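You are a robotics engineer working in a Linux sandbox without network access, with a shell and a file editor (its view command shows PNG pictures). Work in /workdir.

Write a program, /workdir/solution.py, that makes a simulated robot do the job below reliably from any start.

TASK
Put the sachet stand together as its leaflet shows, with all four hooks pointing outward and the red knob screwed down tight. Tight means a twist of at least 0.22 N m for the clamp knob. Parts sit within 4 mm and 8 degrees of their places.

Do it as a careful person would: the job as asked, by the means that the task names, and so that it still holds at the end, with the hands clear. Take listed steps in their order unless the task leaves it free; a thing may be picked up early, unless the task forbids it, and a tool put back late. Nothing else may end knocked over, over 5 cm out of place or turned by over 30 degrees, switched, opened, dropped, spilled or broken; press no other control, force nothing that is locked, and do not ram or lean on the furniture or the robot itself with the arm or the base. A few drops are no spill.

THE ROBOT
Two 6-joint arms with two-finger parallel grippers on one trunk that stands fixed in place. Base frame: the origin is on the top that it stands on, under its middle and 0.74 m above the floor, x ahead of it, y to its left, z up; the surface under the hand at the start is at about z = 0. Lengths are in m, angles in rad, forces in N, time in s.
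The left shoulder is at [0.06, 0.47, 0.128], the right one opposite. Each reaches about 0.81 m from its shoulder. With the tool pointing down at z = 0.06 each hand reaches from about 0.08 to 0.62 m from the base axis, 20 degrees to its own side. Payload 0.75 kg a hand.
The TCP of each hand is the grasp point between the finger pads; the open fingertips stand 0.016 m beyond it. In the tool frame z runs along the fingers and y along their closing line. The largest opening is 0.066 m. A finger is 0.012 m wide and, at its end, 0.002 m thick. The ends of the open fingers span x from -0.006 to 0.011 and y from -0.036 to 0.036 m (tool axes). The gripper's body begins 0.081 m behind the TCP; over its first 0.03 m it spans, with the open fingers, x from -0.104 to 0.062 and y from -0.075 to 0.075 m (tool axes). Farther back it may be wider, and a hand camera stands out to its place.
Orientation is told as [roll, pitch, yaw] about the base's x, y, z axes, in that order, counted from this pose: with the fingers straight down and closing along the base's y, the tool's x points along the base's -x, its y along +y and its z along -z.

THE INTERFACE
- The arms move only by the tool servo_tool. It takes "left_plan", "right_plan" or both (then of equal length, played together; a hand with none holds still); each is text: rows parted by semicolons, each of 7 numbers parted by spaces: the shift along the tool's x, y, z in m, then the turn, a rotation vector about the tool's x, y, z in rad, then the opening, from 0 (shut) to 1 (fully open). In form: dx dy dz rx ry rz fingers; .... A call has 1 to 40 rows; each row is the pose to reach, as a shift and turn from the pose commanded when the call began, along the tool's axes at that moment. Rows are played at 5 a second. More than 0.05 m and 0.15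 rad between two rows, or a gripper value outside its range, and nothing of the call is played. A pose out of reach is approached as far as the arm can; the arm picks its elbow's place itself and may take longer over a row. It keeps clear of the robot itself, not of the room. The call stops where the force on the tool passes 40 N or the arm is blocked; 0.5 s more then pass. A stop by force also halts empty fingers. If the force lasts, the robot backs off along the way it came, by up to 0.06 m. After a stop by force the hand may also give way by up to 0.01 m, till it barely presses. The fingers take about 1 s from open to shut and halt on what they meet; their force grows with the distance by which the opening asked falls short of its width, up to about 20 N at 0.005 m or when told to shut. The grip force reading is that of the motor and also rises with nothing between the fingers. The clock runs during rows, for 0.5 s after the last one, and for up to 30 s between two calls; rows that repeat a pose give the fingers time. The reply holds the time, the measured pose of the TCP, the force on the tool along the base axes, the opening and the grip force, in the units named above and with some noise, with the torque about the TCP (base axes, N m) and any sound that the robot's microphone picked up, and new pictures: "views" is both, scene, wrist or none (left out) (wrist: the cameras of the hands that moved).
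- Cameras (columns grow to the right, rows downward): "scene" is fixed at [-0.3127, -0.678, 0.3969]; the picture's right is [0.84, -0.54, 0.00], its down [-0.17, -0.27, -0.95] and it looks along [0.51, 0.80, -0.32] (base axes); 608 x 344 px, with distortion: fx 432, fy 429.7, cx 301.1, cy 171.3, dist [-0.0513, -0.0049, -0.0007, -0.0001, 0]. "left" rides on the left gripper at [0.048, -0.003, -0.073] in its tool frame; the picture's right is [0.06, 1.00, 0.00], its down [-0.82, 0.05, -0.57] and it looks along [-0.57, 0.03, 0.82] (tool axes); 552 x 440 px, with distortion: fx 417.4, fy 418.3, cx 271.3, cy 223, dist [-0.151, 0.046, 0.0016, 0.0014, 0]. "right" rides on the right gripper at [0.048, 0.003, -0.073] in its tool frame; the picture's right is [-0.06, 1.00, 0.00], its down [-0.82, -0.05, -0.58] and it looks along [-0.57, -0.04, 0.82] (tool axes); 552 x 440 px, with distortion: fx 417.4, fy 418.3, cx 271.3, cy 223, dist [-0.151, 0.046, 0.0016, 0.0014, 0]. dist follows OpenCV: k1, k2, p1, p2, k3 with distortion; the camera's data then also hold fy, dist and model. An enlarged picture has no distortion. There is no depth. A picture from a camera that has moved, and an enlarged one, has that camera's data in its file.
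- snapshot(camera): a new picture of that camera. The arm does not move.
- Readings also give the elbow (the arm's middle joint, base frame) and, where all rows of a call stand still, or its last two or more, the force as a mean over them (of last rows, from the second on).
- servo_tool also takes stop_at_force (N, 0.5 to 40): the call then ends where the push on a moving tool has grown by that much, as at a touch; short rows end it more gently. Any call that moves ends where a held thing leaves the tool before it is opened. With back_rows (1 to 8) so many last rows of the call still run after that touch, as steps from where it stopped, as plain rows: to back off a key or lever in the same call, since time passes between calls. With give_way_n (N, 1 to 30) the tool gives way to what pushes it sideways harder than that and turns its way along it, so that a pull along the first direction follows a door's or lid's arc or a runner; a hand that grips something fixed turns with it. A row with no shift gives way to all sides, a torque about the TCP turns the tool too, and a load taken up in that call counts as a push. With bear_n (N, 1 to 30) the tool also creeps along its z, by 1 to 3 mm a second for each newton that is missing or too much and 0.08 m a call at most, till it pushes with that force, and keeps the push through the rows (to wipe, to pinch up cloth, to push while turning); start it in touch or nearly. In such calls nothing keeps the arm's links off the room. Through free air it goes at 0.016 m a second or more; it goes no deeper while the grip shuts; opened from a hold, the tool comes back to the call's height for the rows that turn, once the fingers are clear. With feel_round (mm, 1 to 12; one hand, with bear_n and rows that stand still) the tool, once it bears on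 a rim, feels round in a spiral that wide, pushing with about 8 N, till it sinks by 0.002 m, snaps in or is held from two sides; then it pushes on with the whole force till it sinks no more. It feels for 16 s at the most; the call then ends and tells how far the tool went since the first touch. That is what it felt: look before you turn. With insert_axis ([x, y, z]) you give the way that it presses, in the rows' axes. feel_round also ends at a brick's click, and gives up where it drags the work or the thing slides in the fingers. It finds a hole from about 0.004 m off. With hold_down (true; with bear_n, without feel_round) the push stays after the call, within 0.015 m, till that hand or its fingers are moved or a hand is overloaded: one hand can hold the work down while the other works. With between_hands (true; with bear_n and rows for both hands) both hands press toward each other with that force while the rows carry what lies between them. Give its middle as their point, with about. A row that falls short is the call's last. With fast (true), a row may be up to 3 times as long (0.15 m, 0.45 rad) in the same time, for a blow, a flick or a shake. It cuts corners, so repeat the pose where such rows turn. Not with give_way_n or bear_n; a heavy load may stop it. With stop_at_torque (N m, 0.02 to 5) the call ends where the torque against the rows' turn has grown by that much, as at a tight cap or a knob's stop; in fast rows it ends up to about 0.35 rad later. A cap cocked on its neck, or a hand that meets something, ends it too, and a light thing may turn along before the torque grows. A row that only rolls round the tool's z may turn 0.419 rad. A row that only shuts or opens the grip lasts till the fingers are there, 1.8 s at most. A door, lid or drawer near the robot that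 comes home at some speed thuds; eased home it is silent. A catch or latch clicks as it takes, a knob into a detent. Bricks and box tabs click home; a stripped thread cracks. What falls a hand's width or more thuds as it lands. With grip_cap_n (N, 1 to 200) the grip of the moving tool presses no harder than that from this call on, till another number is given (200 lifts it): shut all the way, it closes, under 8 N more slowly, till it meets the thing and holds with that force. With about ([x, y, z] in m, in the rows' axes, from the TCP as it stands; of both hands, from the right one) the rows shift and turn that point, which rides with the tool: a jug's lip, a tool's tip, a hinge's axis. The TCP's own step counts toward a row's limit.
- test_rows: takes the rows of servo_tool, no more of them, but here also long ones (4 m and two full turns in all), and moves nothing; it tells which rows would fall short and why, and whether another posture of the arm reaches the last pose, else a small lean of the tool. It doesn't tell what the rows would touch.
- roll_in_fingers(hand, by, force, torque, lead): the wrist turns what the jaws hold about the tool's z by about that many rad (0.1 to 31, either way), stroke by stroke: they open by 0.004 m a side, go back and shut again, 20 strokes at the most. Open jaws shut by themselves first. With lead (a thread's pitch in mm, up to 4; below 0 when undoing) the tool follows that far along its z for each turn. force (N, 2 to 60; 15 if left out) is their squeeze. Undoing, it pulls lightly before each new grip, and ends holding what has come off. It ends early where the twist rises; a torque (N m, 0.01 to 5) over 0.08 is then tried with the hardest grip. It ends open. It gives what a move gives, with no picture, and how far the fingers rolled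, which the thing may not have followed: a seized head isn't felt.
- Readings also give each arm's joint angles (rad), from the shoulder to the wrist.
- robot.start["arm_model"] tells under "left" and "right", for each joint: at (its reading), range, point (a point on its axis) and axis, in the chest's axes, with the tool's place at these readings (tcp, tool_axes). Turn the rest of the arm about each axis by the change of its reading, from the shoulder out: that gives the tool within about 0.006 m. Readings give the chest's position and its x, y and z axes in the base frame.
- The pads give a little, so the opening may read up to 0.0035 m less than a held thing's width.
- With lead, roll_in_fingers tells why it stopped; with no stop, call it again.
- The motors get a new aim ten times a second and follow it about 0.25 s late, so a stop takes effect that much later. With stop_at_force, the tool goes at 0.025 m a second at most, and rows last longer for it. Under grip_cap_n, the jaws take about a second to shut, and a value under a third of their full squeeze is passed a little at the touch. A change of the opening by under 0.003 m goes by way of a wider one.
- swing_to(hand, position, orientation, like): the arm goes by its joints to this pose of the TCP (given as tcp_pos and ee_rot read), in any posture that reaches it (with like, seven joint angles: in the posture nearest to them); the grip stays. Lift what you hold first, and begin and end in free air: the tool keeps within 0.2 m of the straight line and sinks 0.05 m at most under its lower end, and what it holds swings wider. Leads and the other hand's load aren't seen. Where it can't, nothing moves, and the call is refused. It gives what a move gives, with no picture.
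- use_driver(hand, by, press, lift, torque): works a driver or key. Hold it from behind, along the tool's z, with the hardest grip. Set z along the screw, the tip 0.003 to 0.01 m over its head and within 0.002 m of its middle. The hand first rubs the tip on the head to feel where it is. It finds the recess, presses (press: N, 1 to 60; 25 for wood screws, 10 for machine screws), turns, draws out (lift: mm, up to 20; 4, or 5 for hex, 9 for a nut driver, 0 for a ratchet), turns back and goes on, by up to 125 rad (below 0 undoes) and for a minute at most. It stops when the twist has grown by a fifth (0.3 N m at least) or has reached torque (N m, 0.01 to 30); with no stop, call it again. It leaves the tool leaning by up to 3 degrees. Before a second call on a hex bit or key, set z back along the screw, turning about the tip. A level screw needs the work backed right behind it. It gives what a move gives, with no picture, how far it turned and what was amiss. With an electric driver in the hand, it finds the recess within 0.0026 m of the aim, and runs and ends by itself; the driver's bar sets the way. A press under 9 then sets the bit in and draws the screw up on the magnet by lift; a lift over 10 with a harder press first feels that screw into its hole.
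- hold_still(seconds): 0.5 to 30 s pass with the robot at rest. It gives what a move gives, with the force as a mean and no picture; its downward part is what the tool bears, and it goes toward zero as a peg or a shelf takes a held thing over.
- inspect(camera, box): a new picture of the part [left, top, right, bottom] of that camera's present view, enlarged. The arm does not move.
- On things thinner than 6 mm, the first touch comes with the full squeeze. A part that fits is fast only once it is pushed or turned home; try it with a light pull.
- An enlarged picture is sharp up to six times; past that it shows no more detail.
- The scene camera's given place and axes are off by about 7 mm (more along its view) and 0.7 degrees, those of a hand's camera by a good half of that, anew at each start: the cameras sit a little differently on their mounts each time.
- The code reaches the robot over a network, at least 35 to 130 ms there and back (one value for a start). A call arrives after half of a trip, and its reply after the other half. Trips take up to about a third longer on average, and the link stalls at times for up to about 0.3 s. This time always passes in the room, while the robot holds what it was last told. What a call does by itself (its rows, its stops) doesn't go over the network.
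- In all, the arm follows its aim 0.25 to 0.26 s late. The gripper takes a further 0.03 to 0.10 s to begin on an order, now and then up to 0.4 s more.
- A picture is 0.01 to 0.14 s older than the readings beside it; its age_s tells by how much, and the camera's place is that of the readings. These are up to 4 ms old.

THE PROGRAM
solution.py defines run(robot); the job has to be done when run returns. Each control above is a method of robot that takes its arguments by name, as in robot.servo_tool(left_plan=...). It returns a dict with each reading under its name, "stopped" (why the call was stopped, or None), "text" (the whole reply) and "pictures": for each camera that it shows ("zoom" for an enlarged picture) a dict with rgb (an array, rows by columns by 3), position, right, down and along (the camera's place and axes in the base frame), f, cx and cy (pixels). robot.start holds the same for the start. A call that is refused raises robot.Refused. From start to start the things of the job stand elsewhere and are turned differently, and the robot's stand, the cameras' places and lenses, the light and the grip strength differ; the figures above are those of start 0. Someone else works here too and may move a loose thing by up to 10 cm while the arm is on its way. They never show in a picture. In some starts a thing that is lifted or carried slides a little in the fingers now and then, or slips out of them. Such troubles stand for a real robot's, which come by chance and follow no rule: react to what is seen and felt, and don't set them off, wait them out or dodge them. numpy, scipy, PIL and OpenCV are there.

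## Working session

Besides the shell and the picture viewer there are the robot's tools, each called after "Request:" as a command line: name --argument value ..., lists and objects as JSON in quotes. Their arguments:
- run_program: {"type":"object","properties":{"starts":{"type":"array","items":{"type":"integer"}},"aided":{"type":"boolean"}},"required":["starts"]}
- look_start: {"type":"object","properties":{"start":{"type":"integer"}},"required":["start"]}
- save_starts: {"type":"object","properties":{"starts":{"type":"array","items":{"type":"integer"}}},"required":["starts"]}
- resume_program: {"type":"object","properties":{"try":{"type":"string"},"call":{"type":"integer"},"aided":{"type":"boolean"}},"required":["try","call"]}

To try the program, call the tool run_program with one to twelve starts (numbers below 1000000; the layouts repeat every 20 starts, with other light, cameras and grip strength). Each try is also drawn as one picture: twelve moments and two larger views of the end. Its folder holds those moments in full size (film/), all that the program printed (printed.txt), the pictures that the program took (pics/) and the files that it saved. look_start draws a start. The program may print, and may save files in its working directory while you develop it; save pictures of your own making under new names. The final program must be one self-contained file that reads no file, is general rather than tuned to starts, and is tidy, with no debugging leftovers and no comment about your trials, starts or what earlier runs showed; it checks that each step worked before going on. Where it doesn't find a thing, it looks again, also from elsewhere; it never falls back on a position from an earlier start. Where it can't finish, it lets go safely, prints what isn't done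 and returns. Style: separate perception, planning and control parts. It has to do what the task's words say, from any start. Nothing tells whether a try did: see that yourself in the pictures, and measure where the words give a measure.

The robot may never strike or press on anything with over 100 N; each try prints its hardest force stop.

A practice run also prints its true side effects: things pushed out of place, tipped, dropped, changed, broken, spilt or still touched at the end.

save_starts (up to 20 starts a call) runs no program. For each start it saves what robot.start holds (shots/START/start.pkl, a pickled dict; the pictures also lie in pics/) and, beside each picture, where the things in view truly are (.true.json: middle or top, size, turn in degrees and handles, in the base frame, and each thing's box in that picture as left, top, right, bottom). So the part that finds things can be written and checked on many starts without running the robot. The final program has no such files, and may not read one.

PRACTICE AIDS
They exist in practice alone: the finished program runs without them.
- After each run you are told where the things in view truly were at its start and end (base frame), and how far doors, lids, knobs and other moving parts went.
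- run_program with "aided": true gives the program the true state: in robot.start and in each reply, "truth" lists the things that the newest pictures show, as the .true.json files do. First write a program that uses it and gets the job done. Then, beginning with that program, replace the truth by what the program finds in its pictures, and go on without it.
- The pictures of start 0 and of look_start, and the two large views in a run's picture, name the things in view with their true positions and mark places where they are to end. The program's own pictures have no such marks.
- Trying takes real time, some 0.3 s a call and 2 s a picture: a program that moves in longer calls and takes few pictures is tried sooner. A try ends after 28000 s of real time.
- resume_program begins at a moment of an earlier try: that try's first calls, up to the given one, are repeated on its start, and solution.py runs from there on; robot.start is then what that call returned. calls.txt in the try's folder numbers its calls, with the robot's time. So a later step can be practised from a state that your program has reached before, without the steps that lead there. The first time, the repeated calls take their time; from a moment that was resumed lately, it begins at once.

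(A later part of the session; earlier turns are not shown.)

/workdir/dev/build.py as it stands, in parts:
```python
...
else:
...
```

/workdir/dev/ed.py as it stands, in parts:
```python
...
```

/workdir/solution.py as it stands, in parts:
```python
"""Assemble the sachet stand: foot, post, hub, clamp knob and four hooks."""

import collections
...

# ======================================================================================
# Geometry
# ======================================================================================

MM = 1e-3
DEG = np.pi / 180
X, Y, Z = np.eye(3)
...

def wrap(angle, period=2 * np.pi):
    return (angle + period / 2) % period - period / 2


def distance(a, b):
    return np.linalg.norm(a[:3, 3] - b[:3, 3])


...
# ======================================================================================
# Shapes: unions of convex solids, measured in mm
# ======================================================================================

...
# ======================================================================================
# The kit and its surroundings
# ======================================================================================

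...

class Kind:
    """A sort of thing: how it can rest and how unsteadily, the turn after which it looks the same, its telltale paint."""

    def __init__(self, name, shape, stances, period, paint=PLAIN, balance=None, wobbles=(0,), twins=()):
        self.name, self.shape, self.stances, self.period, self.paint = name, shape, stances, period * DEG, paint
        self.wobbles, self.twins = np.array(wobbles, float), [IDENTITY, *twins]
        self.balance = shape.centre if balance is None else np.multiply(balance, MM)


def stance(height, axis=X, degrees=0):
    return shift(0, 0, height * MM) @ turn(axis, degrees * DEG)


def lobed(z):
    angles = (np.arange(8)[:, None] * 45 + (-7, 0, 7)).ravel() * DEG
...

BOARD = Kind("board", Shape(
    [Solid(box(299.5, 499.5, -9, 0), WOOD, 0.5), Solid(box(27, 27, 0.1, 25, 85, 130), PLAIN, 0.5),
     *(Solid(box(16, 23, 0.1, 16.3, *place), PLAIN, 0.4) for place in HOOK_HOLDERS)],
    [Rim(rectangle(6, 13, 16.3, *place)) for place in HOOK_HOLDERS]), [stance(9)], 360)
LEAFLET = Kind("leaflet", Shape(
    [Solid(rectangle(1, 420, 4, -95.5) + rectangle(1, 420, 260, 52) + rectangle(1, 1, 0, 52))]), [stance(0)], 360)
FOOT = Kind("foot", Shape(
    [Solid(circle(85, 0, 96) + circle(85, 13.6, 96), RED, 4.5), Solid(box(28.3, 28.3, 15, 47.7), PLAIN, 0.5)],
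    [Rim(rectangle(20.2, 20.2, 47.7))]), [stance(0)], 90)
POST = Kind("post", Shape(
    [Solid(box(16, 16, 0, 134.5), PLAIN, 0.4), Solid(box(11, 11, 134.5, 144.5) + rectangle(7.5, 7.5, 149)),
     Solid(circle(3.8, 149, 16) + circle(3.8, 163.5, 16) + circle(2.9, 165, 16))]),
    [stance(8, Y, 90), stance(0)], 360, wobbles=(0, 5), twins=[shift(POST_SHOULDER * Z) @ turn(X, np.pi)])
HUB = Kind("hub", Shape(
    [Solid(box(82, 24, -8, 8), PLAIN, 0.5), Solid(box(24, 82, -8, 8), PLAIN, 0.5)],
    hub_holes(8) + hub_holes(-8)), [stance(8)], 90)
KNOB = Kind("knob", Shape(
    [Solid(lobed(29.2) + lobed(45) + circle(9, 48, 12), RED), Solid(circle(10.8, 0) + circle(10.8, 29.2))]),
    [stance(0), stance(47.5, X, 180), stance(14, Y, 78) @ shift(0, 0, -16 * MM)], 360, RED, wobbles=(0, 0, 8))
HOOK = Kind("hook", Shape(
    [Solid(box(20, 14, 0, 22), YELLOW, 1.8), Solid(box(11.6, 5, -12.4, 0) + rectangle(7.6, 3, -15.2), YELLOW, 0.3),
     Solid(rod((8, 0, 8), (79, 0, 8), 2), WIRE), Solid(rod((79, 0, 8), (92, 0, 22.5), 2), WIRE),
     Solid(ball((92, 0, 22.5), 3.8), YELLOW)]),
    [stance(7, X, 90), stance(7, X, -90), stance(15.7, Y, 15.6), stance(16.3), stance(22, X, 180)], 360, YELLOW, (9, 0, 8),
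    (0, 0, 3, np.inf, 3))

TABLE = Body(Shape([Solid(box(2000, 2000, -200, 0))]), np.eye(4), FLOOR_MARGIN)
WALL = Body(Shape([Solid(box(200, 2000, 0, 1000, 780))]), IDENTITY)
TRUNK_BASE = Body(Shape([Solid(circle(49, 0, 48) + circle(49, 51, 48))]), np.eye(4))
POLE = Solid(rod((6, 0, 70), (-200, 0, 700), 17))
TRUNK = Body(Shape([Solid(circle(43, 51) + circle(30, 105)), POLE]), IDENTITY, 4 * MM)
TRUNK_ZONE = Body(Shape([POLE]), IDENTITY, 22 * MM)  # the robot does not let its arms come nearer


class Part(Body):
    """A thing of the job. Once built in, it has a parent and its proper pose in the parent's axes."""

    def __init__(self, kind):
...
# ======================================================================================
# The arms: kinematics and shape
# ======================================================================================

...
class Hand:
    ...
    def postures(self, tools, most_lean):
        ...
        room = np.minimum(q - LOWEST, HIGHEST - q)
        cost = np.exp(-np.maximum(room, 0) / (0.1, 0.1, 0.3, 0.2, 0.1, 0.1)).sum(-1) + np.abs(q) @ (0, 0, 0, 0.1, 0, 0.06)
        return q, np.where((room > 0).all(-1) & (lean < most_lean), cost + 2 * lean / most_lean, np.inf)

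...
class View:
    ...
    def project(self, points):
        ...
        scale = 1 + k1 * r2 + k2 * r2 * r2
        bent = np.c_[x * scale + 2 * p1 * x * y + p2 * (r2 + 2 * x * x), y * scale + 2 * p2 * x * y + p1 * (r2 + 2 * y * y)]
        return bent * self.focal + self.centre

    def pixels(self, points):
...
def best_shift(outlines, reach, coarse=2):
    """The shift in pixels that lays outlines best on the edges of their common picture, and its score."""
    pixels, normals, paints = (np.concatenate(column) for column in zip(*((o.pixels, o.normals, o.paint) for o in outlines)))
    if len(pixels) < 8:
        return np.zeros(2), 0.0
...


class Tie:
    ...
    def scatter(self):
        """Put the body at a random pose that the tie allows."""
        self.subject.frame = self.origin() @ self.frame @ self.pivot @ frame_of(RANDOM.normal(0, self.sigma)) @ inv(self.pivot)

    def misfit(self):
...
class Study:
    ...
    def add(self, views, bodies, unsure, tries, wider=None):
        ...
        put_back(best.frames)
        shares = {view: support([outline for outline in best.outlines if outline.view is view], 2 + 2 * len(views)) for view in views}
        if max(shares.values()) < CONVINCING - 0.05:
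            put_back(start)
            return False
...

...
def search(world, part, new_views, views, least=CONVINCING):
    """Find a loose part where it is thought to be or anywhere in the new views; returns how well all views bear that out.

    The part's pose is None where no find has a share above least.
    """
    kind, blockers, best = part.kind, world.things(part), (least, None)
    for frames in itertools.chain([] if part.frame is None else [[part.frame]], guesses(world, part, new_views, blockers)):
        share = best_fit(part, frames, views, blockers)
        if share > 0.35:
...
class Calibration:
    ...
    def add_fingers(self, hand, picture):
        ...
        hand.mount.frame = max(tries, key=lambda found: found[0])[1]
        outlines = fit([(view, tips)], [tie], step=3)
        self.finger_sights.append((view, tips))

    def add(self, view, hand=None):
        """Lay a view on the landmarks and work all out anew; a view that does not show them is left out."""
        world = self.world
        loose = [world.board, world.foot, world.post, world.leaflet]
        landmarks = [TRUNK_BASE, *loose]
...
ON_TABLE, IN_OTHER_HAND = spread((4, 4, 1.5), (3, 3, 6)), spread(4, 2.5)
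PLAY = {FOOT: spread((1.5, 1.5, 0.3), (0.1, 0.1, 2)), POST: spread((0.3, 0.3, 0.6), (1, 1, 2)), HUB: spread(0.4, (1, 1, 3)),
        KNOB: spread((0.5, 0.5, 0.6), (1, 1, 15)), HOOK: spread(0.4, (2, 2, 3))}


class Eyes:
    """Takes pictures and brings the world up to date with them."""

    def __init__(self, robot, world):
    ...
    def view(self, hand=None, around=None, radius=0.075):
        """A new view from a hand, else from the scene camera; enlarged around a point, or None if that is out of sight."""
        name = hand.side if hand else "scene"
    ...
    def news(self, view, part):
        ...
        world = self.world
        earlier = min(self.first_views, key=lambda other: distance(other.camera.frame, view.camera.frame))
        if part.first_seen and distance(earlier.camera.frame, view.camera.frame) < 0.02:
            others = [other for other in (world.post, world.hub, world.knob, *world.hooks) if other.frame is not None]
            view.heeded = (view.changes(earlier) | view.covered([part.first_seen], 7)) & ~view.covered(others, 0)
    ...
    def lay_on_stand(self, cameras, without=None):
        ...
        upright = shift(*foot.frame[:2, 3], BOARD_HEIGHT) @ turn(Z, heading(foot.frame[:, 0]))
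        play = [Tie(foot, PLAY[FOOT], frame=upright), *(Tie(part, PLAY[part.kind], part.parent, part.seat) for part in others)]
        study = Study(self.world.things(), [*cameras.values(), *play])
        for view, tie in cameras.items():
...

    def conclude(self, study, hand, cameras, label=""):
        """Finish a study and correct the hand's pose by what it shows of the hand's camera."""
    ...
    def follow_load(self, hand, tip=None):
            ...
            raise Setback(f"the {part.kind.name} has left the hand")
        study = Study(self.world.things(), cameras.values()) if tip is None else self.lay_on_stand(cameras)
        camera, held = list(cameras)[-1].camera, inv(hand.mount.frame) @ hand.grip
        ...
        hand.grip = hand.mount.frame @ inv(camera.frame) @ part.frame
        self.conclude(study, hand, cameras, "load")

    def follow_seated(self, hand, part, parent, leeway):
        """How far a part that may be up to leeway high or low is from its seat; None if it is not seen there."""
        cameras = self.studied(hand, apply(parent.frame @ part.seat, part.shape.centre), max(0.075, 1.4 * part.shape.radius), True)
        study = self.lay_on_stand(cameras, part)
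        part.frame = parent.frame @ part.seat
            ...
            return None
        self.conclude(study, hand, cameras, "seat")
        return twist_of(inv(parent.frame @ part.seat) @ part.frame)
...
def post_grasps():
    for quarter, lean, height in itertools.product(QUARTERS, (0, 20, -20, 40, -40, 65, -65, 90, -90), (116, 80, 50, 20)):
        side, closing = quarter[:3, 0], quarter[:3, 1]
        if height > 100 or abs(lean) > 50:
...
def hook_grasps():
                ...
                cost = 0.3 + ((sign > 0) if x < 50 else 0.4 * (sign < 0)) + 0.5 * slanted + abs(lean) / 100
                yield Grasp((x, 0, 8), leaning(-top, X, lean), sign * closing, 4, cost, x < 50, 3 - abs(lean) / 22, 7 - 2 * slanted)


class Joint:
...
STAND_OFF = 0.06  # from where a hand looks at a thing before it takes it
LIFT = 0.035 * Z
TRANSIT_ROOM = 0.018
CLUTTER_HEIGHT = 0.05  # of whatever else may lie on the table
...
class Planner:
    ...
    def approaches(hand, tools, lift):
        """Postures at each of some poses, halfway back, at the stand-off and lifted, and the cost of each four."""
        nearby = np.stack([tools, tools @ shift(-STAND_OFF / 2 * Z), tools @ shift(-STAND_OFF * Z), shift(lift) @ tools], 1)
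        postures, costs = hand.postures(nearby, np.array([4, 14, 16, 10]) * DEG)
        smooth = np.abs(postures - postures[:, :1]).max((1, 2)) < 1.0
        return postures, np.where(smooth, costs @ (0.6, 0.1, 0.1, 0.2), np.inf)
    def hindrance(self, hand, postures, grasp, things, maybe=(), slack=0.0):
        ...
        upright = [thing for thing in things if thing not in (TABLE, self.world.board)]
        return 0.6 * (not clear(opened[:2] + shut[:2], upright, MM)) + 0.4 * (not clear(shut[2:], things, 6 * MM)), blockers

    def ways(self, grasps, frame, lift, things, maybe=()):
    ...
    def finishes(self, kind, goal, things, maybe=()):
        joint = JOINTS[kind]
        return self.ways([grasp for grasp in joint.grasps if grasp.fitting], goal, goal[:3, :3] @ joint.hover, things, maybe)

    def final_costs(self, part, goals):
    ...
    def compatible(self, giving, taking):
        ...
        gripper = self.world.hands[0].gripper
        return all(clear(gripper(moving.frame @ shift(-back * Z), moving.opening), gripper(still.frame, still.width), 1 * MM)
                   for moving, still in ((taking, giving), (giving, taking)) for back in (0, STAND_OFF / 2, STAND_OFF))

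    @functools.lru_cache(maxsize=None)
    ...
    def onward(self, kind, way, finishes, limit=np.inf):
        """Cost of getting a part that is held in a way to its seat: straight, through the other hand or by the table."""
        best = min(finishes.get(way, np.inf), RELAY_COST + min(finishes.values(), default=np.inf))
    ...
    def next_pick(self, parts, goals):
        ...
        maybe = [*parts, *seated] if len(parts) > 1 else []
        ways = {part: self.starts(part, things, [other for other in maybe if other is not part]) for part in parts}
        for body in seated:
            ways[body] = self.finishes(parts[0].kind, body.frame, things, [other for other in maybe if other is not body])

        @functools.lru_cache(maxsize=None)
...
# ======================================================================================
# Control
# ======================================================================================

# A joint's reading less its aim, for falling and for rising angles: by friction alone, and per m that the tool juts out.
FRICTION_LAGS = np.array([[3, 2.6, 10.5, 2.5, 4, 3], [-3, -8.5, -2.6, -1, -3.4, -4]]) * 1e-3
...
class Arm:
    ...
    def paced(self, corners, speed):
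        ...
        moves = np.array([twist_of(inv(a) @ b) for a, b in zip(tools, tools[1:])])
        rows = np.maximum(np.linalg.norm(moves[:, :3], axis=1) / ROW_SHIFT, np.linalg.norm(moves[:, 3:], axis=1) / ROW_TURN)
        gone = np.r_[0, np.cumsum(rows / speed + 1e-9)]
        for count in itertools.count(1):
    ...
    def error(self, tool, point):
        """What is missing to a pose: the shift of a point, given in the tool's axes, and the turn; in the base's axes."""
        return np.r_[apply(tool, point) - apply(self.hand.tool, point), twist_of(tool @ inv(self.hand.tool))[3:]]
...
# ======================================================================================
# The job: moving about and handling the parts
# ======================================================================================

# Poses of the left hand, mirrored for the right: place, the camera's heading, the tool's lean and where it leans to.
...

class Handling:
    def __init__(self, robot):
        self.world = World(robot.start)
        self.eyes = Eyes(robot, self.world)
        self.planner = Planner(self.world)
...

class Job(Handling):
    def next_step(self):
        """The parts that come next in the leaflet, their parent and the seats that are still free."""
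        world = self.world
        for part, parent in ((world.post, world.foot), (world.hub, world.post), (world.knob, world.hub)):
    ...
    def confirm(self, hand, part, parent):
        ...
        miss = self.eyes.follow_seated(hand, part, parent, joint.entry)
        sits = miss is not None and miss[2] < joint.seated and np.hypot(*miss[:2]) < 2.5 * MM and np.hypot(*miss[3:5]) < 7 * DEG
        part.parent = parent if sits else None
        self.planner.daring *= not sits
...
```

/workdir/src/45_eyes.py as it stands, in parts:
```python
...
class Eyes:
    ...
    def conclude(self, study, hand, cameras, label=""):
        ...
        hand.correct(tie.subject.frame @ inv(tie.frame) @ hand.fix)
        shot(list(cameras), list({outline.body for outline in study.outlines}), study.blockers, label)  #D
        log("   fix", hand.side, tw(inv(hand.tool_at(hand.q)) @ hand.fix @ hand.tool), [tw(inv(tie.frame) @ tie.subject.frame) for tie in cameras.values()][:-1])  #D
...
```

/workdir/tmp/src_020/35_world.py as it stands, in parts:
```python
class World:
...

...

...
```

```bash
cd /workdir && cat > tmp/e5.py <<'EOF'
exec(open('dev/ed.py').read())
cut('10','def wrap(','def distance','')
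sub('45','''        outlines = fit([(view, tips)], [tie], step=3)
        log("fingers", hand.side, round(support(outlines), 2), tw(inv(tie.frame) @ hand.mount.frame))  #D
''','''        fit([(view, tips)], [tie], step=3)
        log("fingers", hand.side, tw(inv(tie.frame) @ hand.mount.frame))  #D
''')
sub('45','def conclude(self, study, hand, cameras, label=""):','def conclude(self, study, hand, cameras):')
sub('45','study.blockers, label)  #D','study.blockers, "load" if hand.load else "seat")  #D')
sub('45','cameras, "load")','cameras)'); sub('45','cameras, "seat")','cameras)')
cut('25','class Kind:','def stance(','''class Kind:
    """A sort of thing.

    It can rest in its stances, each with a cost for its wobble, and looks the same after a turn by period about z.
    Its twins are other poses that are easily mistaken for it, and its paint, if it has one, betrays it from afar.
    """

    def __init__(self, name, shape, stances, period=360, paint=PLAIN, balance=None, wobbles=(0,), twins=()):
        self.name, self.shape, self.stances, self.period, self.paint = name, shape, stances, period * DEG, paint
        self.wobbles, self.twins = np.array(wobbles, float), [IDENTITY, *twins]
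        self.balance = shape.centre if balance is None else np.multiply(balance, MM)


''')
cut('25','BOARD = Kind(','TABLE = Body','''BOARD = Kind(
    "board",
    Shape([Solid(box(299.5, 499.5, -9, 0), WOOD, 0.5), Solid(box(27, 27, 0.1, 25, 85, 130), PLAIN, 0.5),
           *(Solid(box(16, 23, 0.1, 16.3, *place), PLAIN, 0.4) for place in HOOK_HOLDERS)],
          [Rim(rectangle(6, 13, 16.3, *place)) for place in HOOK_HOLDERS]),
    [stance(9)])
LEAFLET = Kind(
    "leaflet",
    Shape([Solid(rectangle(1, 420, 4, -95.5) + rectangle(1, 420, 260, 52) + rectangle(1, 1, 0, 52))]),
    [stance(0)])
FOOT = Kind(
    "foot",
    Shape([Solid(circle(85, 0, 96) + circle(85, 13.6, 96), RED, 4.5), Solid(box(28.3, 28.3, 15, 47.7), PLAIN, 0.5)],
          [Rim(rectangle(20.2, 20.2, 47.7))]),
    [stance(0)], period=90)
POST = Kind(
    "post",
    Shape([Solid(box(16, 16, 0, 134.5), PLAIN, 0.4), Solid(box(11, 11, 134.5, 144.5) + rectangle(7.5, 7.5, 149)),
           Solid(circle(3.8, 149, 16) + circle(3.8, 163.5, 16) + circle(2.9, 165, 16))]),
    [stance(8, Y, 90), stance(0)], wobbles=(0, 5), twins=[shift(POST_SHOULDER * Z) @ turn(X, np.pi)])
HUB = Kind(
    "hub",
    Shape([Solid(box(82, 24, -8, 8), PLAIN, 0.5), Solid(box(24, 82, -8, 8), PLAIN, 0.5)], hub_holes(8) + hub_holes(-8)),
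    [stance(8)], period=90)
KNOB = Kind(
    "knob",
    Shape([Solid(lobed(29.2) + lobed(45) + circle(9, 48, 12), RED), Solid(circle(10.8, 0) + circle(10.8, 29.2))]),
    [stance(0), stance(47.5, X, 180), stance(14, Y, 78) @ shift(0, 0, -16 * MM)], paint=RED, wobbles=(0, 0, 8))
HOOK = Kind(
    "hook",
    Shape([Solid(box(20, 14, 0, 22), YELLOW, 1.8), Solid(box(11.6, 5, -12.4, 0) + rectangle(7.6, 3, -15.2), YELLOW, 0.3),
           Solid(rod((8, 0, 8), (79, 0, 8), 2), WIRE), Solid(rod((79, 0, 8), (92, 0, 22.5), 2), WIRE),
           Solid(ball((92, 0, 22.5), 3.8), YELLOW)]),
    [stance(7, X, 90), stance(7, X, -90), stance(15.7, Y, 15.6), stance(16.3), stance(22, X, 180)],
    paint=YELLOW, balance=(9, 0, 8), wobbles=(0, 0, 3, np.inf, 3))

''')
sub('25','''    Shape([Solid(box(20, 14, 0, 22), YELLOW, 1.8), Solid(box(11.6, 5, -12.4, 0) + rectangle(7.6, 3, -15.2), YELLOW, 0.3),
''','''    Shape([Solid(box(20, 14, 0, 22), YELLOW, 1.8),
           Solid(box(11.6, 5, -12.4, 0) + rectangle(7.6, 3, -15.2), YELLOW, 0.3),
''')
sub('30','''        cost = np.exp(-np.maximum(room, 0) / (0.1, 0.1, 0.3, 0.2, 0.1, 0.1)).sum(-1) + np.abs(q) @ (0, 0, 0, 0.1, 0, 0.06)
''','''        cramp = np.exp(-np.maximum(room, 0) / (0.1, 0.1, 0.3, 0.2, 0.1, 0.1)).sum(-1)
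        cost = cramp + np.abs(q) @ (0, 0, 0, 0.1, 0, 0.06)
''')
sub('35','''        steps = [f"{part.kind.name} not in place" for part in (self.post, self.hub, self.knob, *self.hooks) if not part.parent]
        return steps + ["knob not tight"] * (not self.knob_tight)
''','''        steps = [f"{part.kind.name} not in place" for part in self.kit if not part.parent]
        return steps + ["knob not tight"] * (not self.knob_tight)
''')
sub('35','''        self.knob_tight = False
''','''        self.kit = [self.post, self.hub, self.knob, *self.hooks]  # what has to be built onto the foot
        self.knob_tight = False
''')
sub('45','''        world = self.world
        earlier = min(''','''        earlier = min(''')
sub('45','for other in (world.post, world.hub, world.knob, *world.hooks) if other.frame','for other in self.world.kit if other.frame')
sub('40','''        bent = np.c_[x * scale + 2 * p1 * x * y + p2 * (r2 + 2 * x * x), y * scale + 2 * p2 * x * y + p1 * (r2 + 2 * y * y)]
''','''        bent = np.c_[x * scale + 2 * p1 * x * y + p2 * (r2 + 2 * x * x),
                     y * scale + 2 * p2 * x * y + p1 * (r2 + 2 * y * y)]
''')
sub('40','''    pixels, normals, paints = (np.concatenate(column) for column in zip(*((o.pixels, o.normals, o.paint) for o in outlines)))
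''','''    samples = [(outline.pixels, outline.normals, outline.paint) for outline in outlines]
    pixels, normals, paints = map(np.concatenate, zip(*samples))
''')
sub('40','''        self.subject.frame = self.origin() @ self.frame @ self.pivot @ frame_of(RANDOM.normal(0, self.sigma)) @ inv(self.pivot)
''','''        deviation = frame_of(RANDOM.normal(0, self.sigma))
        self.subject.frame = self.origin() @ self.frame @ self.pivot @ deviation @ inv(self.pivot)
''')
sub('40','''        shares = {view: support([outline for outline in best.outlines if outline.view is view], 2 + 2 * len(views)) for view in views}
''','''        shares = {view: support([outline for outline in best.outlines if outline.view is view], 2 + 2 * len(views))
                  for view in views}
''')
sub('45','''    """Find a loose part where it is thought to be or anywhere in the new views; returns how well all views bear that out.

    The part's pose is None where no find has a share above least.
    """
    kind, blockers, best = part.kind, world.things(part), (least, None)
    for frames in itertools.chain([] if part.frame is None else [[part.frame]], guesses(world, part, new_views, blockers)):
''','''    """Find a loose part where it is thought to be or anywhere in the new views.

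    Returns the share of its outlines that all views bear out; its pose is None where no find has more than least.
    """
    kind, blockers, best = part.kind, world.things(part), (least, None)
    present = [] if part.frame is None else [[part.frame]]
    for frames in itertools.chain(present, guesses(world, part, new_views, blockers)):
''')
cut('45','PLAY = {FOOT','\n\nclass Eyes','''PLAY = {FOOT: spread((1.5, 1.5, 0.3), (0.1, 0.1, 2)), POST: spread((0.3, 0.3, 0.6), (1, 1, 2)),
        HUB: spread(0.4, (1, 1, 3)), KNOB: spread((0.5, 0.5, 0.6), (1, 1, 15)), HOOK: spread(0.4, (2, 2, 3))}
''')
sub('45','''"""A new view from a hand, else from the scene camera; enlarged around a point, or None if that is out of sight."""''','''"""A new view from a hand or the scene camera; enlarged around a point, or None if that is out of sight."""''')
sub('45','''        play = [Tie(foot, PLAY[FOOT], frame=upright), *(Tie(part, PLAY[part.kind], part.parent, part.seat) for part in others)]
''','''        play = [Tie(foot, PLAY[FOOT], frame=upright)]
        play += [Tie(part, PLAY[part.kind], part.parent, part.seat) for part in others]
''')
sub('45','''        cameras = self.studied(hand, apply(parent.frame @ part.seat, part.shape.centre), max(0.075, 1.4 * part.shape.radius), True)
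''','''        middle = apply(parent.frame @ part.seat, part.shape.centre)
        cameras = self.studied(hand, middle, max(0.075, 1.4 * part.shape.radius), True)
''')
sub('50','''    for quarter, lean, height in itertools.product(QUARTERS, (0, 20, -20, 40, -40, 65, -65, 90, -90), (116, 80, 50, 20)):
''','''    leans = (0, 20, -20, 40, -40, 65, -65, 90, -90)
    for quarter, lean, height in itertools.product(QUARTERS, leans, (116, 80, 50, 20)):
''')
sub('50','''                yield Grasp((x, 0, 8), leaning(-top, X, lean), sign * closing, 4, cost, x < 50, 3 - abs(lean) / 22, 7 - 2 * slanted)
''','''                yield Grasp((x, 0, 8), leaning(-top, X, lean), sign * closing, 4, cost, x < 50,
                            depth=3 - abs(lean) / 22, spare=7 - 2 * slanted)
''')
sub('50','''        nearby = np.stack([tools, tools @ shift(-STAND_OFF / 2 * Z), tools @ shift(-STAND_OFF * Z), shift(lift) @ tools], 1)
        postures, costs = hand.postures(nearby, np.array([4, 14, 16, 10]) * DEG)
''','''        nearby = [tools @ shift(-back * Z) for back in BACKS] + [shift(lift) @ tools]
        postures, costs = hand.postures(np.stack(nearby, 1), np.array([4, 14, 16, 10]) * DEG)
''')
sub('50','''LIFT = 0.035 * Z
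''','''BACKS = (0, STAND_OFF / 2, STAND_OFF)  # where an approach is checked
LIFT = 0.035 * Z
''')
sub('50','''        return 0.6 * (not clear(opened[:2] + shut[:2], upright, MM)) + 0.4 * (not clear(shut[2:], things, 6 * MM)), blockers
''','''        fingers_free, arm_free = clear(opened[:2] + shut[:2], upright, MM), clear(shut[2:], things, 6 * MM)
        return 0.6 * (not fingers_free) + 0.4 * (not arm_free), blockers
''')
sub('50','''        return self.ways([grasp for grasp in joint.grasps if grasp.fitting], goal, goal[:3, :3] @ joint.hover, things, maybe)
''','''        grasps = [grasp for grasp in joint.grasps if grasp.fitting]
        return self.ways(grasps, goal, goal[:3, :3] @ joint.hover, things, maybe)
''')
sub('50','''gripper(still.frame, still.width), 1 * MM)
                   for moving, still in ((taking, giving), (giving, taking)) for back in (0, STAND_OFF / 2, STAND_OFF))''','''gripper(still.frame, still.width), MM)
                   for moving, still in ((taking, giving), (giving, taking)) for back in BACKS)''')
sub('50','''        return all(clear(gripper(moving.frame @ shift(-back * Z), moving.opening), gripper(still.frame, still.width), MM)
''','''        return all(clear(gripper(moving.frame @ shift(-back * Z), moving.opening),
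                         gripper(still.frame, still.width), MM)
''')
sub('50','''"""Cost of getting a part that is held in a way to its seat: straight, through the other hand or by the table."""''','''"""Cost of getting a part from a way to its seat: straight, through the other hand or by the table."""''')
sub('50','''        ways = {part: self.starts(part, things, [other for other in maybe if other is not part]) for part in parts}
        for body in seated:
            ways[body] = self.finishes(parts[0].kind, body.frame, things, [other for other in maybe if other is not body])
''','''        others = {body: [other for other in maybe if other is not body] for body in (*parts, *seated)}
        ways = {part: self.starts(part, things, others[part]) for part in parts}
        ways.update({body: self.finishes(parts[0].kind, body.frame, things, others[body]) for body in seated})
''')
sub('70','''# A joint's reading less its aim, for falling and for rising angles: by friction alone, and per m that the tool juts out.''','''# A joint's reading less its aim, for falling and for rising angles: by friction, and per m that the tool juts out.''')
sub('70','''        rows = np.maximum(np.linalg.norm(moves[:, :3], axis=1) / ROW_SHIFT, np.linalg.norm(moves[:, 3:], axis=1) / ROW_TURN)
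''','''        rows = (np.linalg.norm(moves.reshape(-1, 2, 3), axis=2) / (ROW_SHIFT, ROW_TURN)).max(1)
''')
sub('70','''"""What is missing to a pose: the shift of a point, given in the tool's axes, and the turn; in the base's axes."""''','''"""What is missing to a pose, in the base's axes: the shift of a point on the tool, and the turn."""''')
sub('80','''        sits = miss is not None and miss[2] < joint.seated and np.hypot(*miss[:2]) < 2.5 * MM and np.hypot(*miss[3:5]) < 7 * DEG
''','''        sits = (miss is not None and miss[2] < joint.seated
                and np.hypot(*miss[:2]) < 2.5 * MM and np.hypot(*miss[3:5]) < 7 * DEG)
''')
sub('80','''# The job: moving about and handling the parts
# ======================================================================================
''','''# The job: moving about and handling the parts
# ======================================================================================
''')
sub('80','''class Handling:
''','''class Handling:
    """Joins the eyes, the planner and the arms to look about, and to take, pass and lay down parts."""

''')
sub('80','''class Job(Handling):
''','''class Job(Handling):
    """Works through the leaflet; after a setback it takes stock and goes on from what it finds."""

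''')
sub('70','''# Control
''','''# Control: driving the arms
''')
sub('00','''"""Assemble the sachet stand: foot, post, hub, clamp knob and four hooks."""
''','''"""Assemble the sachet stand in the leaflet's order: the post into the foot, the hub, the clamp knob, four hooks.

Models      shapes of the parts, kinematics of the arms, and the World, which holds all that is known
Perception  fits those shapes to the edges in pictures, to calibrate the robot and to find and follow the parts
Planning    chooses hands, grasps, hand-overs and free ways
Control     drives an arm to a pose despite its soft joints
The job     takes the steps, checks each by eye or by feel, and recovers from setbacks

Poses are 4 x 4 frames in the base frame, in m and rad, unless something else is said.
"""
''')
sub('10','# Geometry\n','# Models: geometry\n')
sub('20','# Shapes: unions of convex solids, measured in mm\n','# Models: shapes as unions of convex solids, measured in mm\n')
sub('25','# The kit and its surroundings\n','# Models: the kit and its surroundings\n')
sub('30','# The arms: kinematics and shape\n','# Models: kinematics and shape of the arms\n')
s=open('src/35_world.py').read(); open('src/35_world.py','w').write('''
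# ======================================================================================
# Models: the state of the work
# ======================================================================================

'''+s.lstrip('\n').join(['\n','']))
EOF
python3 tmp/e5.py && python3 dev/build.py final && python3 dev/lint.py; python3 dev/mock.py 5; grep -n -A1 "^# =====" solution.py | grep "# [A-Z]"
```

```text
2354 lines
5 | post L 0.8 | hub R 0.3 | knob L 4.4 >hand | hook L 12.3 | hook R 10.3 | hook R 8.0 >hand | hook R 2.3  cpu 51 motion 319
34-# Models: geometry
122-# Models: shapes as unions of convex solids, measured in mm
238-# Models: the kit and its surroundings
344-# Models: kinematics and shape of the arms
506-# Models: the state of the work
553-# Perception: fitting shapes to the edges in pictures
954-# Perception: finding the things
1154-# Perception: keeping track
1293-# Planning: grasps and seats
1380-# Planning: who takes what, and by which way
1720-# Control: driving the arms
1863-# The job: moving about and handling the parts
2051-# The job: building parts in
```

```bash
cd /workdir && cp -r src tmp/src_026 && python3 dev/build.py
```

```text
2473 lines
```

Request:
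run_program --starts '[40,41,42,44,47,48,49,52,53,54,55,56]' --aided true

```text
start 40: the program ran to its end; ended at 908 s after 551 calls; force stops 0; side effects: none; picture: runs/026_start40/film.png
truly, at the start (base frame, m): stand foot middle [0.164, 0.015, 0.033], turned -90.0 degrees; square post middle [0.294, 0.145, 0.092], turned -90.0 degrees; cross hub middle [0.119, 0.192, 0.017], turned 177.0 degrees; display hook middle [0.104, -0.168, 0.029], turned -90.0 degrees; display hook middle [-0.005, -0.199, 0.007], turned -139.0 degrees; display hook middle [0.259, -0.141, 0.016], turned -107.0 degrees; display hook middle [0.289, -0.029, 0.016], turned 40.0 degrees; clamp knob middle [0.296, -0.074, 0.033], turned -74.0 degrees; stand leaflet middle [0.483, -0.012, 0.133], turned -89.0 degrees; stand kit board middle [0.209, 0.015, 0.017], turned -90.0 degrees; yellow duster middle [0.264, 0.485, 0.014]; red dishcloth middle [0.298, -0.464, 0.019]
truly, at the end (base frame, m): stand foot middle [0.164, 0.015, 0.033], turned -90.0 degrees; square post middle [0.164, 0.015, 0.108], turned 180.0 degrees; cross hub middle [0.164, 0.015, 0.168], turned 88.0 degrees; display hook middle [0.093, 0.017, 0.18], turned 179.0 degrees; display hook middle [0.235, 0.013, 0.18], turned -1.0 degrees; display hook middle [0.161, -0.056, 0.18], turned -92.0 degrees; display hook middle [0.167, 0.086, 0.18], turned 88.0 degrees; clamp knob middle [0.164, 0.015, 0.199], turned 106.0 degrees; red dishcloth middle [0.298, -0.464, 0.019]; yellow duster middle [0.264, 0.485, 0.014]; stand kit board middle [0.209, 0.015, 0.017], turned -90.0 degrees; stand leaflet middle [0.483, -0.012, 0.133], turned -89.0 degrees

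start 41: the program ran to its end; ended at 875 s after 524 calls; force stops 0; side effects: none; picture: runs/026_start41/film.png
truly, at the start (base frame, m): stand foot middle [0.257, -0.013, 0.033], turned -90.0 degrees; square post middle [0.388, 0.116, 0.092], turned -90.0 degrees; cross hub middle [0.273, 0.246, 0.015], turned 66.0 degrees; display hook middle [0.266, -0.235, 0.016], turned 86.0 degrees; display hook middle [0.417, -0.264, 0.011], turned 113.0 degrees; display hook middle [0.236, -0.13, 0.016], turned -178.0 degrees; display hook middle [0.225, -0.254, 0.012], turned 78.0 degrees; clamp knob middle [0.412, -0.087, 0.033], turned 61.0 degrees; stand kit board middle [0.302, -0.014, 0.017], turned -90.0 degrees; stand leaflet middle [0.579, -0.035, 0.133], turned -90.0 degrees; red dishcloth middle [0.398, -0.514, 0.019]; yellow duster middle [0.364, 0.435, 0.014]
truly, at the end (base frame, m): stand foot middle [0.257, -0.013, 0.033], turned -90.0 degrees; square post middle [0.257, -0.013, 0.108], turned 180.0 degrees; cross hub middle [0.257, -0.013, 0.168], turned -2.0 degrees; display hook middle [0.255, -0.084, 0.18], turned -91.0 degrees; display hook middle [0.186, -0.012, 0.18], turned 179.0 degrees; display hook middle [0.329, -0.012, 0.18], turned 2.0 degrees; display hook middle [0.26, 0.058, 0.18], turned 88.0 degrees; clamp knob middle [0.257, -0.013, 0.199], turned -131.0 degrees; yellow duster middle [0.364, 0.435, 0.014]; red dishcloth middle [0.398, -0.514, 0.019]; stand kit board middle [0.302, -0.014, 0.017], turned -90.0 degrees

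start 42: the program ran to its end; ended at 1007 s after 590 calls; force stops 0; side effects: none; picture: runs/026_start42/film.png
truly, at the start (base frame, m): stand foot middle [0.202, -0.018, 0.033], turned -45.0 degrees; square post middle [0.389, 0.099, 0.092], turned -89.0 degrees; cross hub middle [0.22, 0.174, 0.017], turned -51.0 degrees; display hook middle [0.179, -0.241, 0.012], turned 11.0 degrees; display hook middle [0.173, -0.197, 0.016], turned 158.0 degrees; display hook middle [0.337, -0.259, 0.016], turned 174.0 degrees; display hook middle [0.377, -0.214, 0.016], turned -7.0 degrees; clamp knob middle [0.383, 0.217, 0.033], turned -25.0 degrees; stand kit board middle [0.307, -0.033, 0.017], turned -89.0 degrees; stand leaflet middle [0.577, -0.009, 0.133], turned -90.0 degrees; red dishcloth middle [0.398, -0.514, 0.019]
truly, at the end (base frame, m): stand foot middle [0.201, -0.018, 0.033], turned -45.0 degrees; square post middle [0.201, -0.018, 0.108], turned -46.0 degrees; cross hub middle [0.201, -0.018, 0.168], turned -49.0 degrees; display hook middle [0.249, -0.071, 0.18], turned -48.0 degrees; display hook middle [0.147, -0.066, 0.18], turned -139.0 degrees; display hook middle [0.254, 0.03, 0.18], turned 42.0 degrees; display hook middle [0.154, 0.036, 0.18], turned 131.0 degrees; clamp knob middle [0.201, -0.018, 0.199], turned 41.0 degrees; yellow duster middle [0.364, 0.435, 0.014]; red dishcloth middle [0.398, -0.514, 0.019]; stand kit board middle [0.307, -0.033, 0.017], turned -89.0 degrees

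start 44: the program ran to its end; ended at 896 s after 515 calls; force stops 0; side effects: none; picture: runs/026_start44/film.png
truly, at the start (base frame, m): stand foot middle [0.264, -0.035, 0.033], turned -90.0 degrees; square post middle [0.394, 0.095, 0.092], turned -90.0 degrees; cross hub middle [0.182, 0.174, 0.017], turned -75.0 degrees; display hook middle [0.325, -0.151, 0.016], turned -163.0 degrees; display hook middle [0.084, -0.174, 0.007], turned 179.0 degrees; display hook middle [0.345, -0.279, 0.016], turned -167.0 degrees; display hook middle [0.375, -0.069, 0.016], turned -96.0 degrees; clamp knob middle [0.431, -0.134, 0.033], turned 74.0 degrees; stand kit board middle [0.309, -0.035, 0.017], turned -90.0 degrees; stand leaflet middle [0.575, -0.048, 0.133], turned -91.0 degrees; yellow duster middle [0.364, 0.435, 0.014]; red dishcloth middle [0.398, -0.514, 0.019]
truly, at the end (base frame, m): stand foot middle [0.264, -0.035, 0.033], turned -90.0 degrees; square post middle [0.264, -0.035, 0.108], turned -180.0 degrees; cross hub middle [0.264, -0.035, 0.168], turned -92.0 degrees; display hook middle [0.193, -0.032, 0.18], turned 177.0 degrees; display hook middle [0.336, -0.037, 0.18], turned -2.0 degrees; display hook middle [0.264, 0.037, 0.18], turned 92.0 degrees; display hook middle [0.262, -0.106, 0.18], turned -92.0 degrees; clamp knob middle [0.264, -0.035, 0.199], turned -134.0 degrees; yellow duster middle [0.364, 0.435, 0.014]; red dishcloth middle [0.398, -0.514, 0.019]; stand kit board middle [0.309, -0.035, 0.017], turned -90.0 degrees

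start 47: the program ran to its end; ended at 1058 s after 606 calls; force stops 0; side effects: none; picture: runs/026_start47/film.png
truly, at the start (base frame, m): stand foot middle [0.215, -0.003, 0.033], turned -54.0 degrees; square post middle [0.394, 0.095, 0.092], turned -90.0 degrees; cross hub middle [0.269, 0.186, 0.017], turned 52.0 degrees; display hook middle [0.214, -0.265, 0.014], turned 82.0 degrees; display hook middle [0.435, -0.159, 0.016], turned 82.0 degrees; display hook middle [0.339, -0.244, 0.016], turned -104.0 degrees; display hook middle [0.159, -0.262, 0.01], turned -82.0 degrees; clamp knob middle [0.417, 0.279, 0.024], turned -97.0 degrees; stand kit board middle [0.309, -0.035, 0.017], turned -90.0 degrees; stand leaflet middle [0.579, -0.035, 0.133], turned -90.0 degrees; red dishcloth middle [0.398, -0.514, 0.019]; yellow duster middle [0.364, 0.435, 0.014]
truly, at the end (base frame, m): stand foot middle [0.215, -0.003, 0.033], turned -54.0 degrees; square post middle [0.215, -0.003, 0.108], turned -55.0 degrees; cross hub middle [0.215, -0.003, 0.168], turned 32.0 degrees; display hook middle [0.275, 0.035, 0.18], turned 33.0 degrees; display hook middle [0.178, 0.058, 0.18], turned 121.0 degrees; display hook middle [0.154, -0.04, 0.18], turned -148.0 degrees; display hook middle [0.252, -0.064, 0.18], turned -58.0 degrees; clamp knob middle [0.215, -0.003, 0.199], turned -174.0 degrees; yellow duster middle [0.364, 0.435, 0.014]; red dishcloth middle [0.398, -0.514, 0.019]; stand kit board middle [0.309, -0.035, 0.017], turned -90.0 degrees

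start 48: the program ran to its end; ended at 1213 s after 744 calls; force stops 0; side effects: none; picture: runs/026_start48/film.png
truly, at the start (base frame, m): stand foot middle [0.204, -0.033, 0.033], turned 109.0 degrees; square post middle [0.294, 0.095, 0.092], turned -90.0 degrees; cross hub middle [0.126, 0.217, 0.017], turned -124.0 degrees; display hook middle [0.126, -0.269, 0.014], turned 113.0 degrees; display hook middle [0.236, -0.236, 0.016], turned 20.0 degrees; display hook middle [0.039, -0.18, 0.007], turned -79.0 degrees; display hook middle [0.361, -0.112, 0.016], turned -91.0 degrees; clamp knob middle [0.29, 0.276, 0.024], turned -54.0 degrees; stand leaflet middle [0.479, -0.035, 0.133], turned -90.0 degrees; stand kit board middle [0.209, -0.035, 0.017], turned -90.0 degrees; red dishcloth middle [0.298, -0.514, 0.019]; yellow duster middle [0.264, 0.435, 0.014]
truly, at the end (base frame, m): stand foot middle [0.204, -0.033, 0.033], turned 109.0 degrees; square post middle [0.204, -0.033, 0.108], turned -71.0 degrees; cross hub middle [0.204, -0.033, 0.168], turned 107.0 degrees; display hook middle [0.224, -0.101, 0.18], turned -73.0 degrees; display hook middle [0.184, 0.035, 0.18], turned 106.0 degrees; display hook middle [0.272, -0.013, 0.18], turned 17.0 degrees; display hook middle [0.135, -0.054, 0.18], turned -163.0 degrees; clamp knob middle [0.204, -0.033, 0.199], turned 42.0 degrees; yellow duster middle [0.264, 0.435, 0.014]; red dishcloth middle [0.298, -0.514, 0.019]; stand kit board middle [0.209, -0.035, 0.017], turned -90.0 degrees; stand leaflet middle [0.479, -0.035, 0.133], turned -90.0 degrees

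start 49: the program ran to its end; ended at 921 s after 520 calls; force stops 0; side effects: none; picture: runs/026_start49/film.png
truly, at the start (base frame, m): stand foot middle [0.255, -0.056, 0.033], turned -91.0 degrees; square post middle [0.386, 0.073, 0.092], turned -91.0 degrees; cross hub middle [0.282, 0.232, 0.013], turned 88.0 degrees; display hook middle [0.223, -0.222, 0.016], turned -95.0 degrees; display hook middle [0.337, 0.095, 0.016], turned -127.0 degrees; display hook middle [0.437, -0.002, 0.016], turned -22.0 degrees; display hook middle [0.373, -0.311, 0.011], turned 138.0 degrees; clamp knob middle [0.431, 0.055, 0.033], turned -35.0 degrees; stand kit board middle [0.3, -0.056, 0.017], turned -91.0 degrees; stand leaflet middle [0.569, -0.058, 0.133], turned -91.0 degrees; yellow duster middle [0.364, 0.435, 0.014]
truly, at the end (base frame, m): stand foot middle [0.255, -0.055, 0.033], turned -91.0 degrees; square post middle [0.254, -0.055, 0.108], turned 179.0 degrees; cross hub middle [0.255, -0.055, 0.168], turned -92.0 degrees; display hook middle [0.252, -0.127, 0.18], turned -92.0 degrees; display hook middle [0.255, 0.016, 0.18], turned 92.0 degrees; display hook middle [0.326, -0.056, 0.18], turned 0.0 degrees; display hook middle [0.183, -0.052, 0.18], turned 178.0 degrees; clamp knob middle [0.254, -0.055, 0.199], turned 89.0 degrees; yellow duster middle [0.364, 0.435, 0.014]; red dishcloth middle [0.398, -0.514, 0.019]; stand kit board middle [0.3, -0.056, 0.017], turned -91.0 degrees

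start 52: the program ran to its end; ended at 965 s after 581 calls; force stops 0; side effects: none; picture: runs/026_start52/film.png
truly, at the start (base frame, m): stand foot middle [0.264, -0.035, 0.033], turned -90.0 degrees; square post middle [0.394, 0.095, 0.092], turned -90.0 degrees; cross hub middle [0.272, 0.185, 0.017], turned -155.0 degrees; display hook middle [0.282, -0.239, 0.016], turned -165.0 degrees; display hook middle [0.129, -0.128, 0.007], turned 98.0 degrees; display hook middle [0.373, -0.213, 0.016], turned 128.0 degrees; display hook middle [0.387, -0.036, 0.016], turned 55.0 degrees; clamp knob middle [0.45, 0.115, 0.033], turned -174.0 degrees; stand kit board middle [0.309, -0.035, 0.017], turned -90.0 degrees; stand leaflet middle [0.579, -0.035, 0.133], turned -90.0 degrees; red dishcloth middle [0.398, -0.514, 0.019]; yellow duster middle [0.364, 0.435, 0.014]
truly, at the end (base frame, m): stand foot middle [0.264, -0.035, 0.033], turned -90.0 degrees; square post middle [0.264, -0.035, 0.108], turned -180.0 degrees; cross hub middle [0.264, -0.035, 0.168], turned 179.0 degrees; display hook middle [0.264, -0.106, 0.18], turned -90.0 degrees; display hook middle [0.265, 0.037, 0.18], turned 89.0 degrees; display hook middle [0.193, -0.034, 0.18], turned 179.0 degrees; display hook middle [0.336, -0.035, 0.18], turned 0.0 degrees; clamp knob middle [0.264, -0.035, 0.199], turned -87.0 degrees; yellow duster middle [0.364, 0.435, 0.014]; red dishcloth middle [0.398, -0.514, 0.019]; stand kit board middle [0.309, -0.035, 0.017], turned -90.0 degrees

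start 53: the program ran to its end; ended at 847 s after 524 calls; force stops 0; side effects: none; picture: runs/026_start53/film.png
truly, at the start (base frame, m): stand foot middle [0.214, -0.035, 0.033], turned -90.0 degrees; square post middle [0.344, 0.095, 0.092], turned -90.0 degrees; cross hub middle [0.138, 0.155, 0.017], turned -157.0 degrees; display hook middle [0.139, -0.28, 0.011], turned 80.0 degrees; display hook middle [0.05, -0.165, 0.007], turned 119.0 degrees; display hook middle [0.4, -0.057, 0.016], turned -34.0 degrees; display hook middle [0.349, -0.218, 0.029], turned -90.0 degrees; clamp knob middle [0.371, 0.14, 0.033], turned 106.0 degrees; stand kit board middle [0.259, -0.035, 0.017], turned -90.0 degrees; stand leaflet middle [0.529, -0.035, 0.133], turned -90.0 degrees; red dishcloth middle [0.348, -0.514, 0.019]
truly, at the end (base frame, m): stand foot middle [0.214, -0.035, 0.033], turned -90.0 degrees; square post middle [0.214, -0.035, 0.108], turned 1.0 degrees; cross hub middle [0.214, -0.034, 0.168], turned 179.0 degrees; display hook middle [0.142, -0.033, 0.18], turned 179.0 degrees; display hook middle [0.216, 0.037, 0.18], turned 87.0 degrees; display hook middle [0.213, -0.106, 0.18], turned -91.0 degrees; display hook middle [0.286, -0.035, 0.18], turned -1.0 degrees; clamp knob middle [0.214, -0.035, 0.199], turned -135.0 degrees; yellow duster middle [0.314, 0.435, 0.014]; red dishcloth middle [0.348, -0.514, 0.019]; stand kit board middle [0.259, -0.035, 0.017], turned -90.0 degrees

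start 54: the program ran to its end; ended at 832 s after 500 calls; force stops 0; side effects: none; picture: runs/026_start54/film.png
truly, at the start (base frame, m): stand foot middle [0.214, 0.015, 0.033], turned -90.0 degrees; square post middle [0.344, 0.145, 0.092], turned -90.0 degrees; cross hub middle [0.201, 0.247, 0.017], turned -153.0 degrees; display hook middle [0.297, -0.194, 0.016], turned -59.0 degrees; display hook middle [0.4, -0.202, 0.016], turned -45.0 degrees; display hook middle [0.335, -0.009, 0.016], turned 98.0 degrees; display hook middle [0.11, -0.199, 0.016], turned -103.0 degrees; clamp knob middle [0.294, 0.187, 0.033], turned 6.0 degrees; stand kit board middle [0.259, 0.015, 0.017], turned -90.0 degrees; stand leaflet middle [0.529, 0.015, 0.133], turned -90.0 degrees; red dishcloth middle [0.348, -0.464, 0.019]; yellow duster middle [0.315, 0.485, 0.014]
truly, at the end (base frame, m): stand foot middle [0.214, 0.015, 0.033], turned -90.0 degrees; square post middle [0.214, 0.015, 0.108], turned -180.0 degrees; cross hub middle [0.214, 0.015, 0.168], turned 179.0 degrees; display hook middle [0.285, 0.013, 0.18], turned -2.0 degrees; display hook middle [0.142, 0.018, 0.18], turned 177.0 degrees; display hook middle [0.215, 0.087, 0.18], turned 90.0 degrees; display hook middle [0.213, -0.056, 0.18], turned -91.0 degrees; clamp knob middle [0.214, 0.015, 0.199], turned 141.0 degrees; red dishcloth middle [0.348, -0.464, 0.019]; yellow duster middle [0.315, 0.485, 0.014]; stand kit board middle [0.259, 0.015, 0.017], turned -90.0 degrees

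start 55: the program ran to its end; ended at 874 s after 528 calls; force stops 0; side effects: none; picture: runs/026_start55/film.png
truly, at the start (base frame, m): stand foot middle [0.164, 0.015, 0.033], turned -90.0 degrees; square post middle [0.294, 0.145, 0.092], turned -90.0 degrees; cross hub middle [0.098, 0.277, 0.015], turned 82.0 degrees; display hook middle [0.065, -0.162, 0.012], turned -34.0 degrees; display hook middle [0.157, -0.223, 0.012], turned 98.0 degrees; display hook middle [0.223, -0.172, 0.016], turned -17.0 degrees; display hook middle [0.302, -0.216, 0.016], turned -91.0 degrees; clamp knob middle [0.181, 0.35, 0.024], turned -54.0 degrees; stand leaflet middle [0.478, -0.022, 0.133], turned -91.0 degrees; stand kit board middle [0.209, 0.015, 0.017], turned -90.0 degrees; red dishcloth middle [0.298, -0.464, 0.019]
truly, at the end (base frame, m): stand foot middle [0.164, 0.015, 0.033], turned -90.0 degrees; square post middle [0.164, 0.015, 0.108], turned -89.0 degrees; cross hub middle [0.164, 0.015, 0.168], turned 179.0 degrees; display hook middle [0.236, 0.013, 0.18], turned -1.0 degrees; display hook middle [0.163, -0.057, 0.18], turned -91.0 degrees; display hook middle [0.165, 0.086, 0.18], turned 89.0 degrees; display hook middle [0.093, 0.015, 0.18], turned 179.0 degrees; clamp knob middle [0.164, 0.015, 0.199], turned -119.0 degrees; red dishcloth middle [0.298, -0.464, 0.019]; yellow duster middle [0.265, 0.485, 0.014]; stand kit board middle [0.209, 0.015, 0.017], turned -90.0 degrees; stand leaflet middle [0.478, -0.022, 0.133], turned -91.0 degrees

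start 56: the program ran to its end; ended at 1012 s after 578 calls; force stops 0; side effects: none; picture: runs/026_start56/film.png
truly, at the start (base frame, m): stand foot middle [0.19, -0.018, 0.033], turned -58.0 degrees; square post middle [0.394, 0.095, 0.092], turned -90.0 degrees; cross hub middle [0.16, 0.18, 0.017], turned 103.0 degrees; display hook middle [0.199, -0.279, 0.016], turned -26.0 degrees; display hook middle [0.095, -0.236, 0.007], turned -145.0 degrees; display hook middle [0.372, -0.239, 0.016], turned 95.0 degrees; display hook middle [0.399, -0.218, 0.029], turned -90.0 degrees; clamp knob middle [0.296, 0.166, 0.033], turned -79.0 degrees; stand kit board middle [0.309, -0.035, 0.017], turned -90.0 degrees; stand leaflet middle [0.579, -0.056, 0.133], turned -91.0 degrees; red dishcloth middle [0.398, -0.514, 0.019]; yellow duster middle [0.364, 0.435, 0.014]
truly, at the end (base frame, m): stand foot middle [0.19, -0.018, 0.033], turned -58.0 degrees; square post middle [0.19, -0.018, 0.108], turned -147.0 degrees; cross hub middle [0.19, -0.018, 0.168], turned 121.0 degrees; display hook middle [0.251, 0.02, 0.18], turned 31.0 degrees; display hook middle [0.228, -0.079, 0.18], turned -58.0 degrees; display hook middle [0.13, -0.055, 0.18], turned -148.0 degrees; display hook middle [0.153, 0.044, 0.18], turned 120.0 degrees; clamp knob middle [0.19, -0.018, 0.199], turned 49.0 degrees; yellow duster middle [0.364, 0.435, 0.014]; red dishcloth middle [0.398, -0.514, 0.019]; stand kit board middle [0.309, -0.035, 0.017], turned -90.0 degrees
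```

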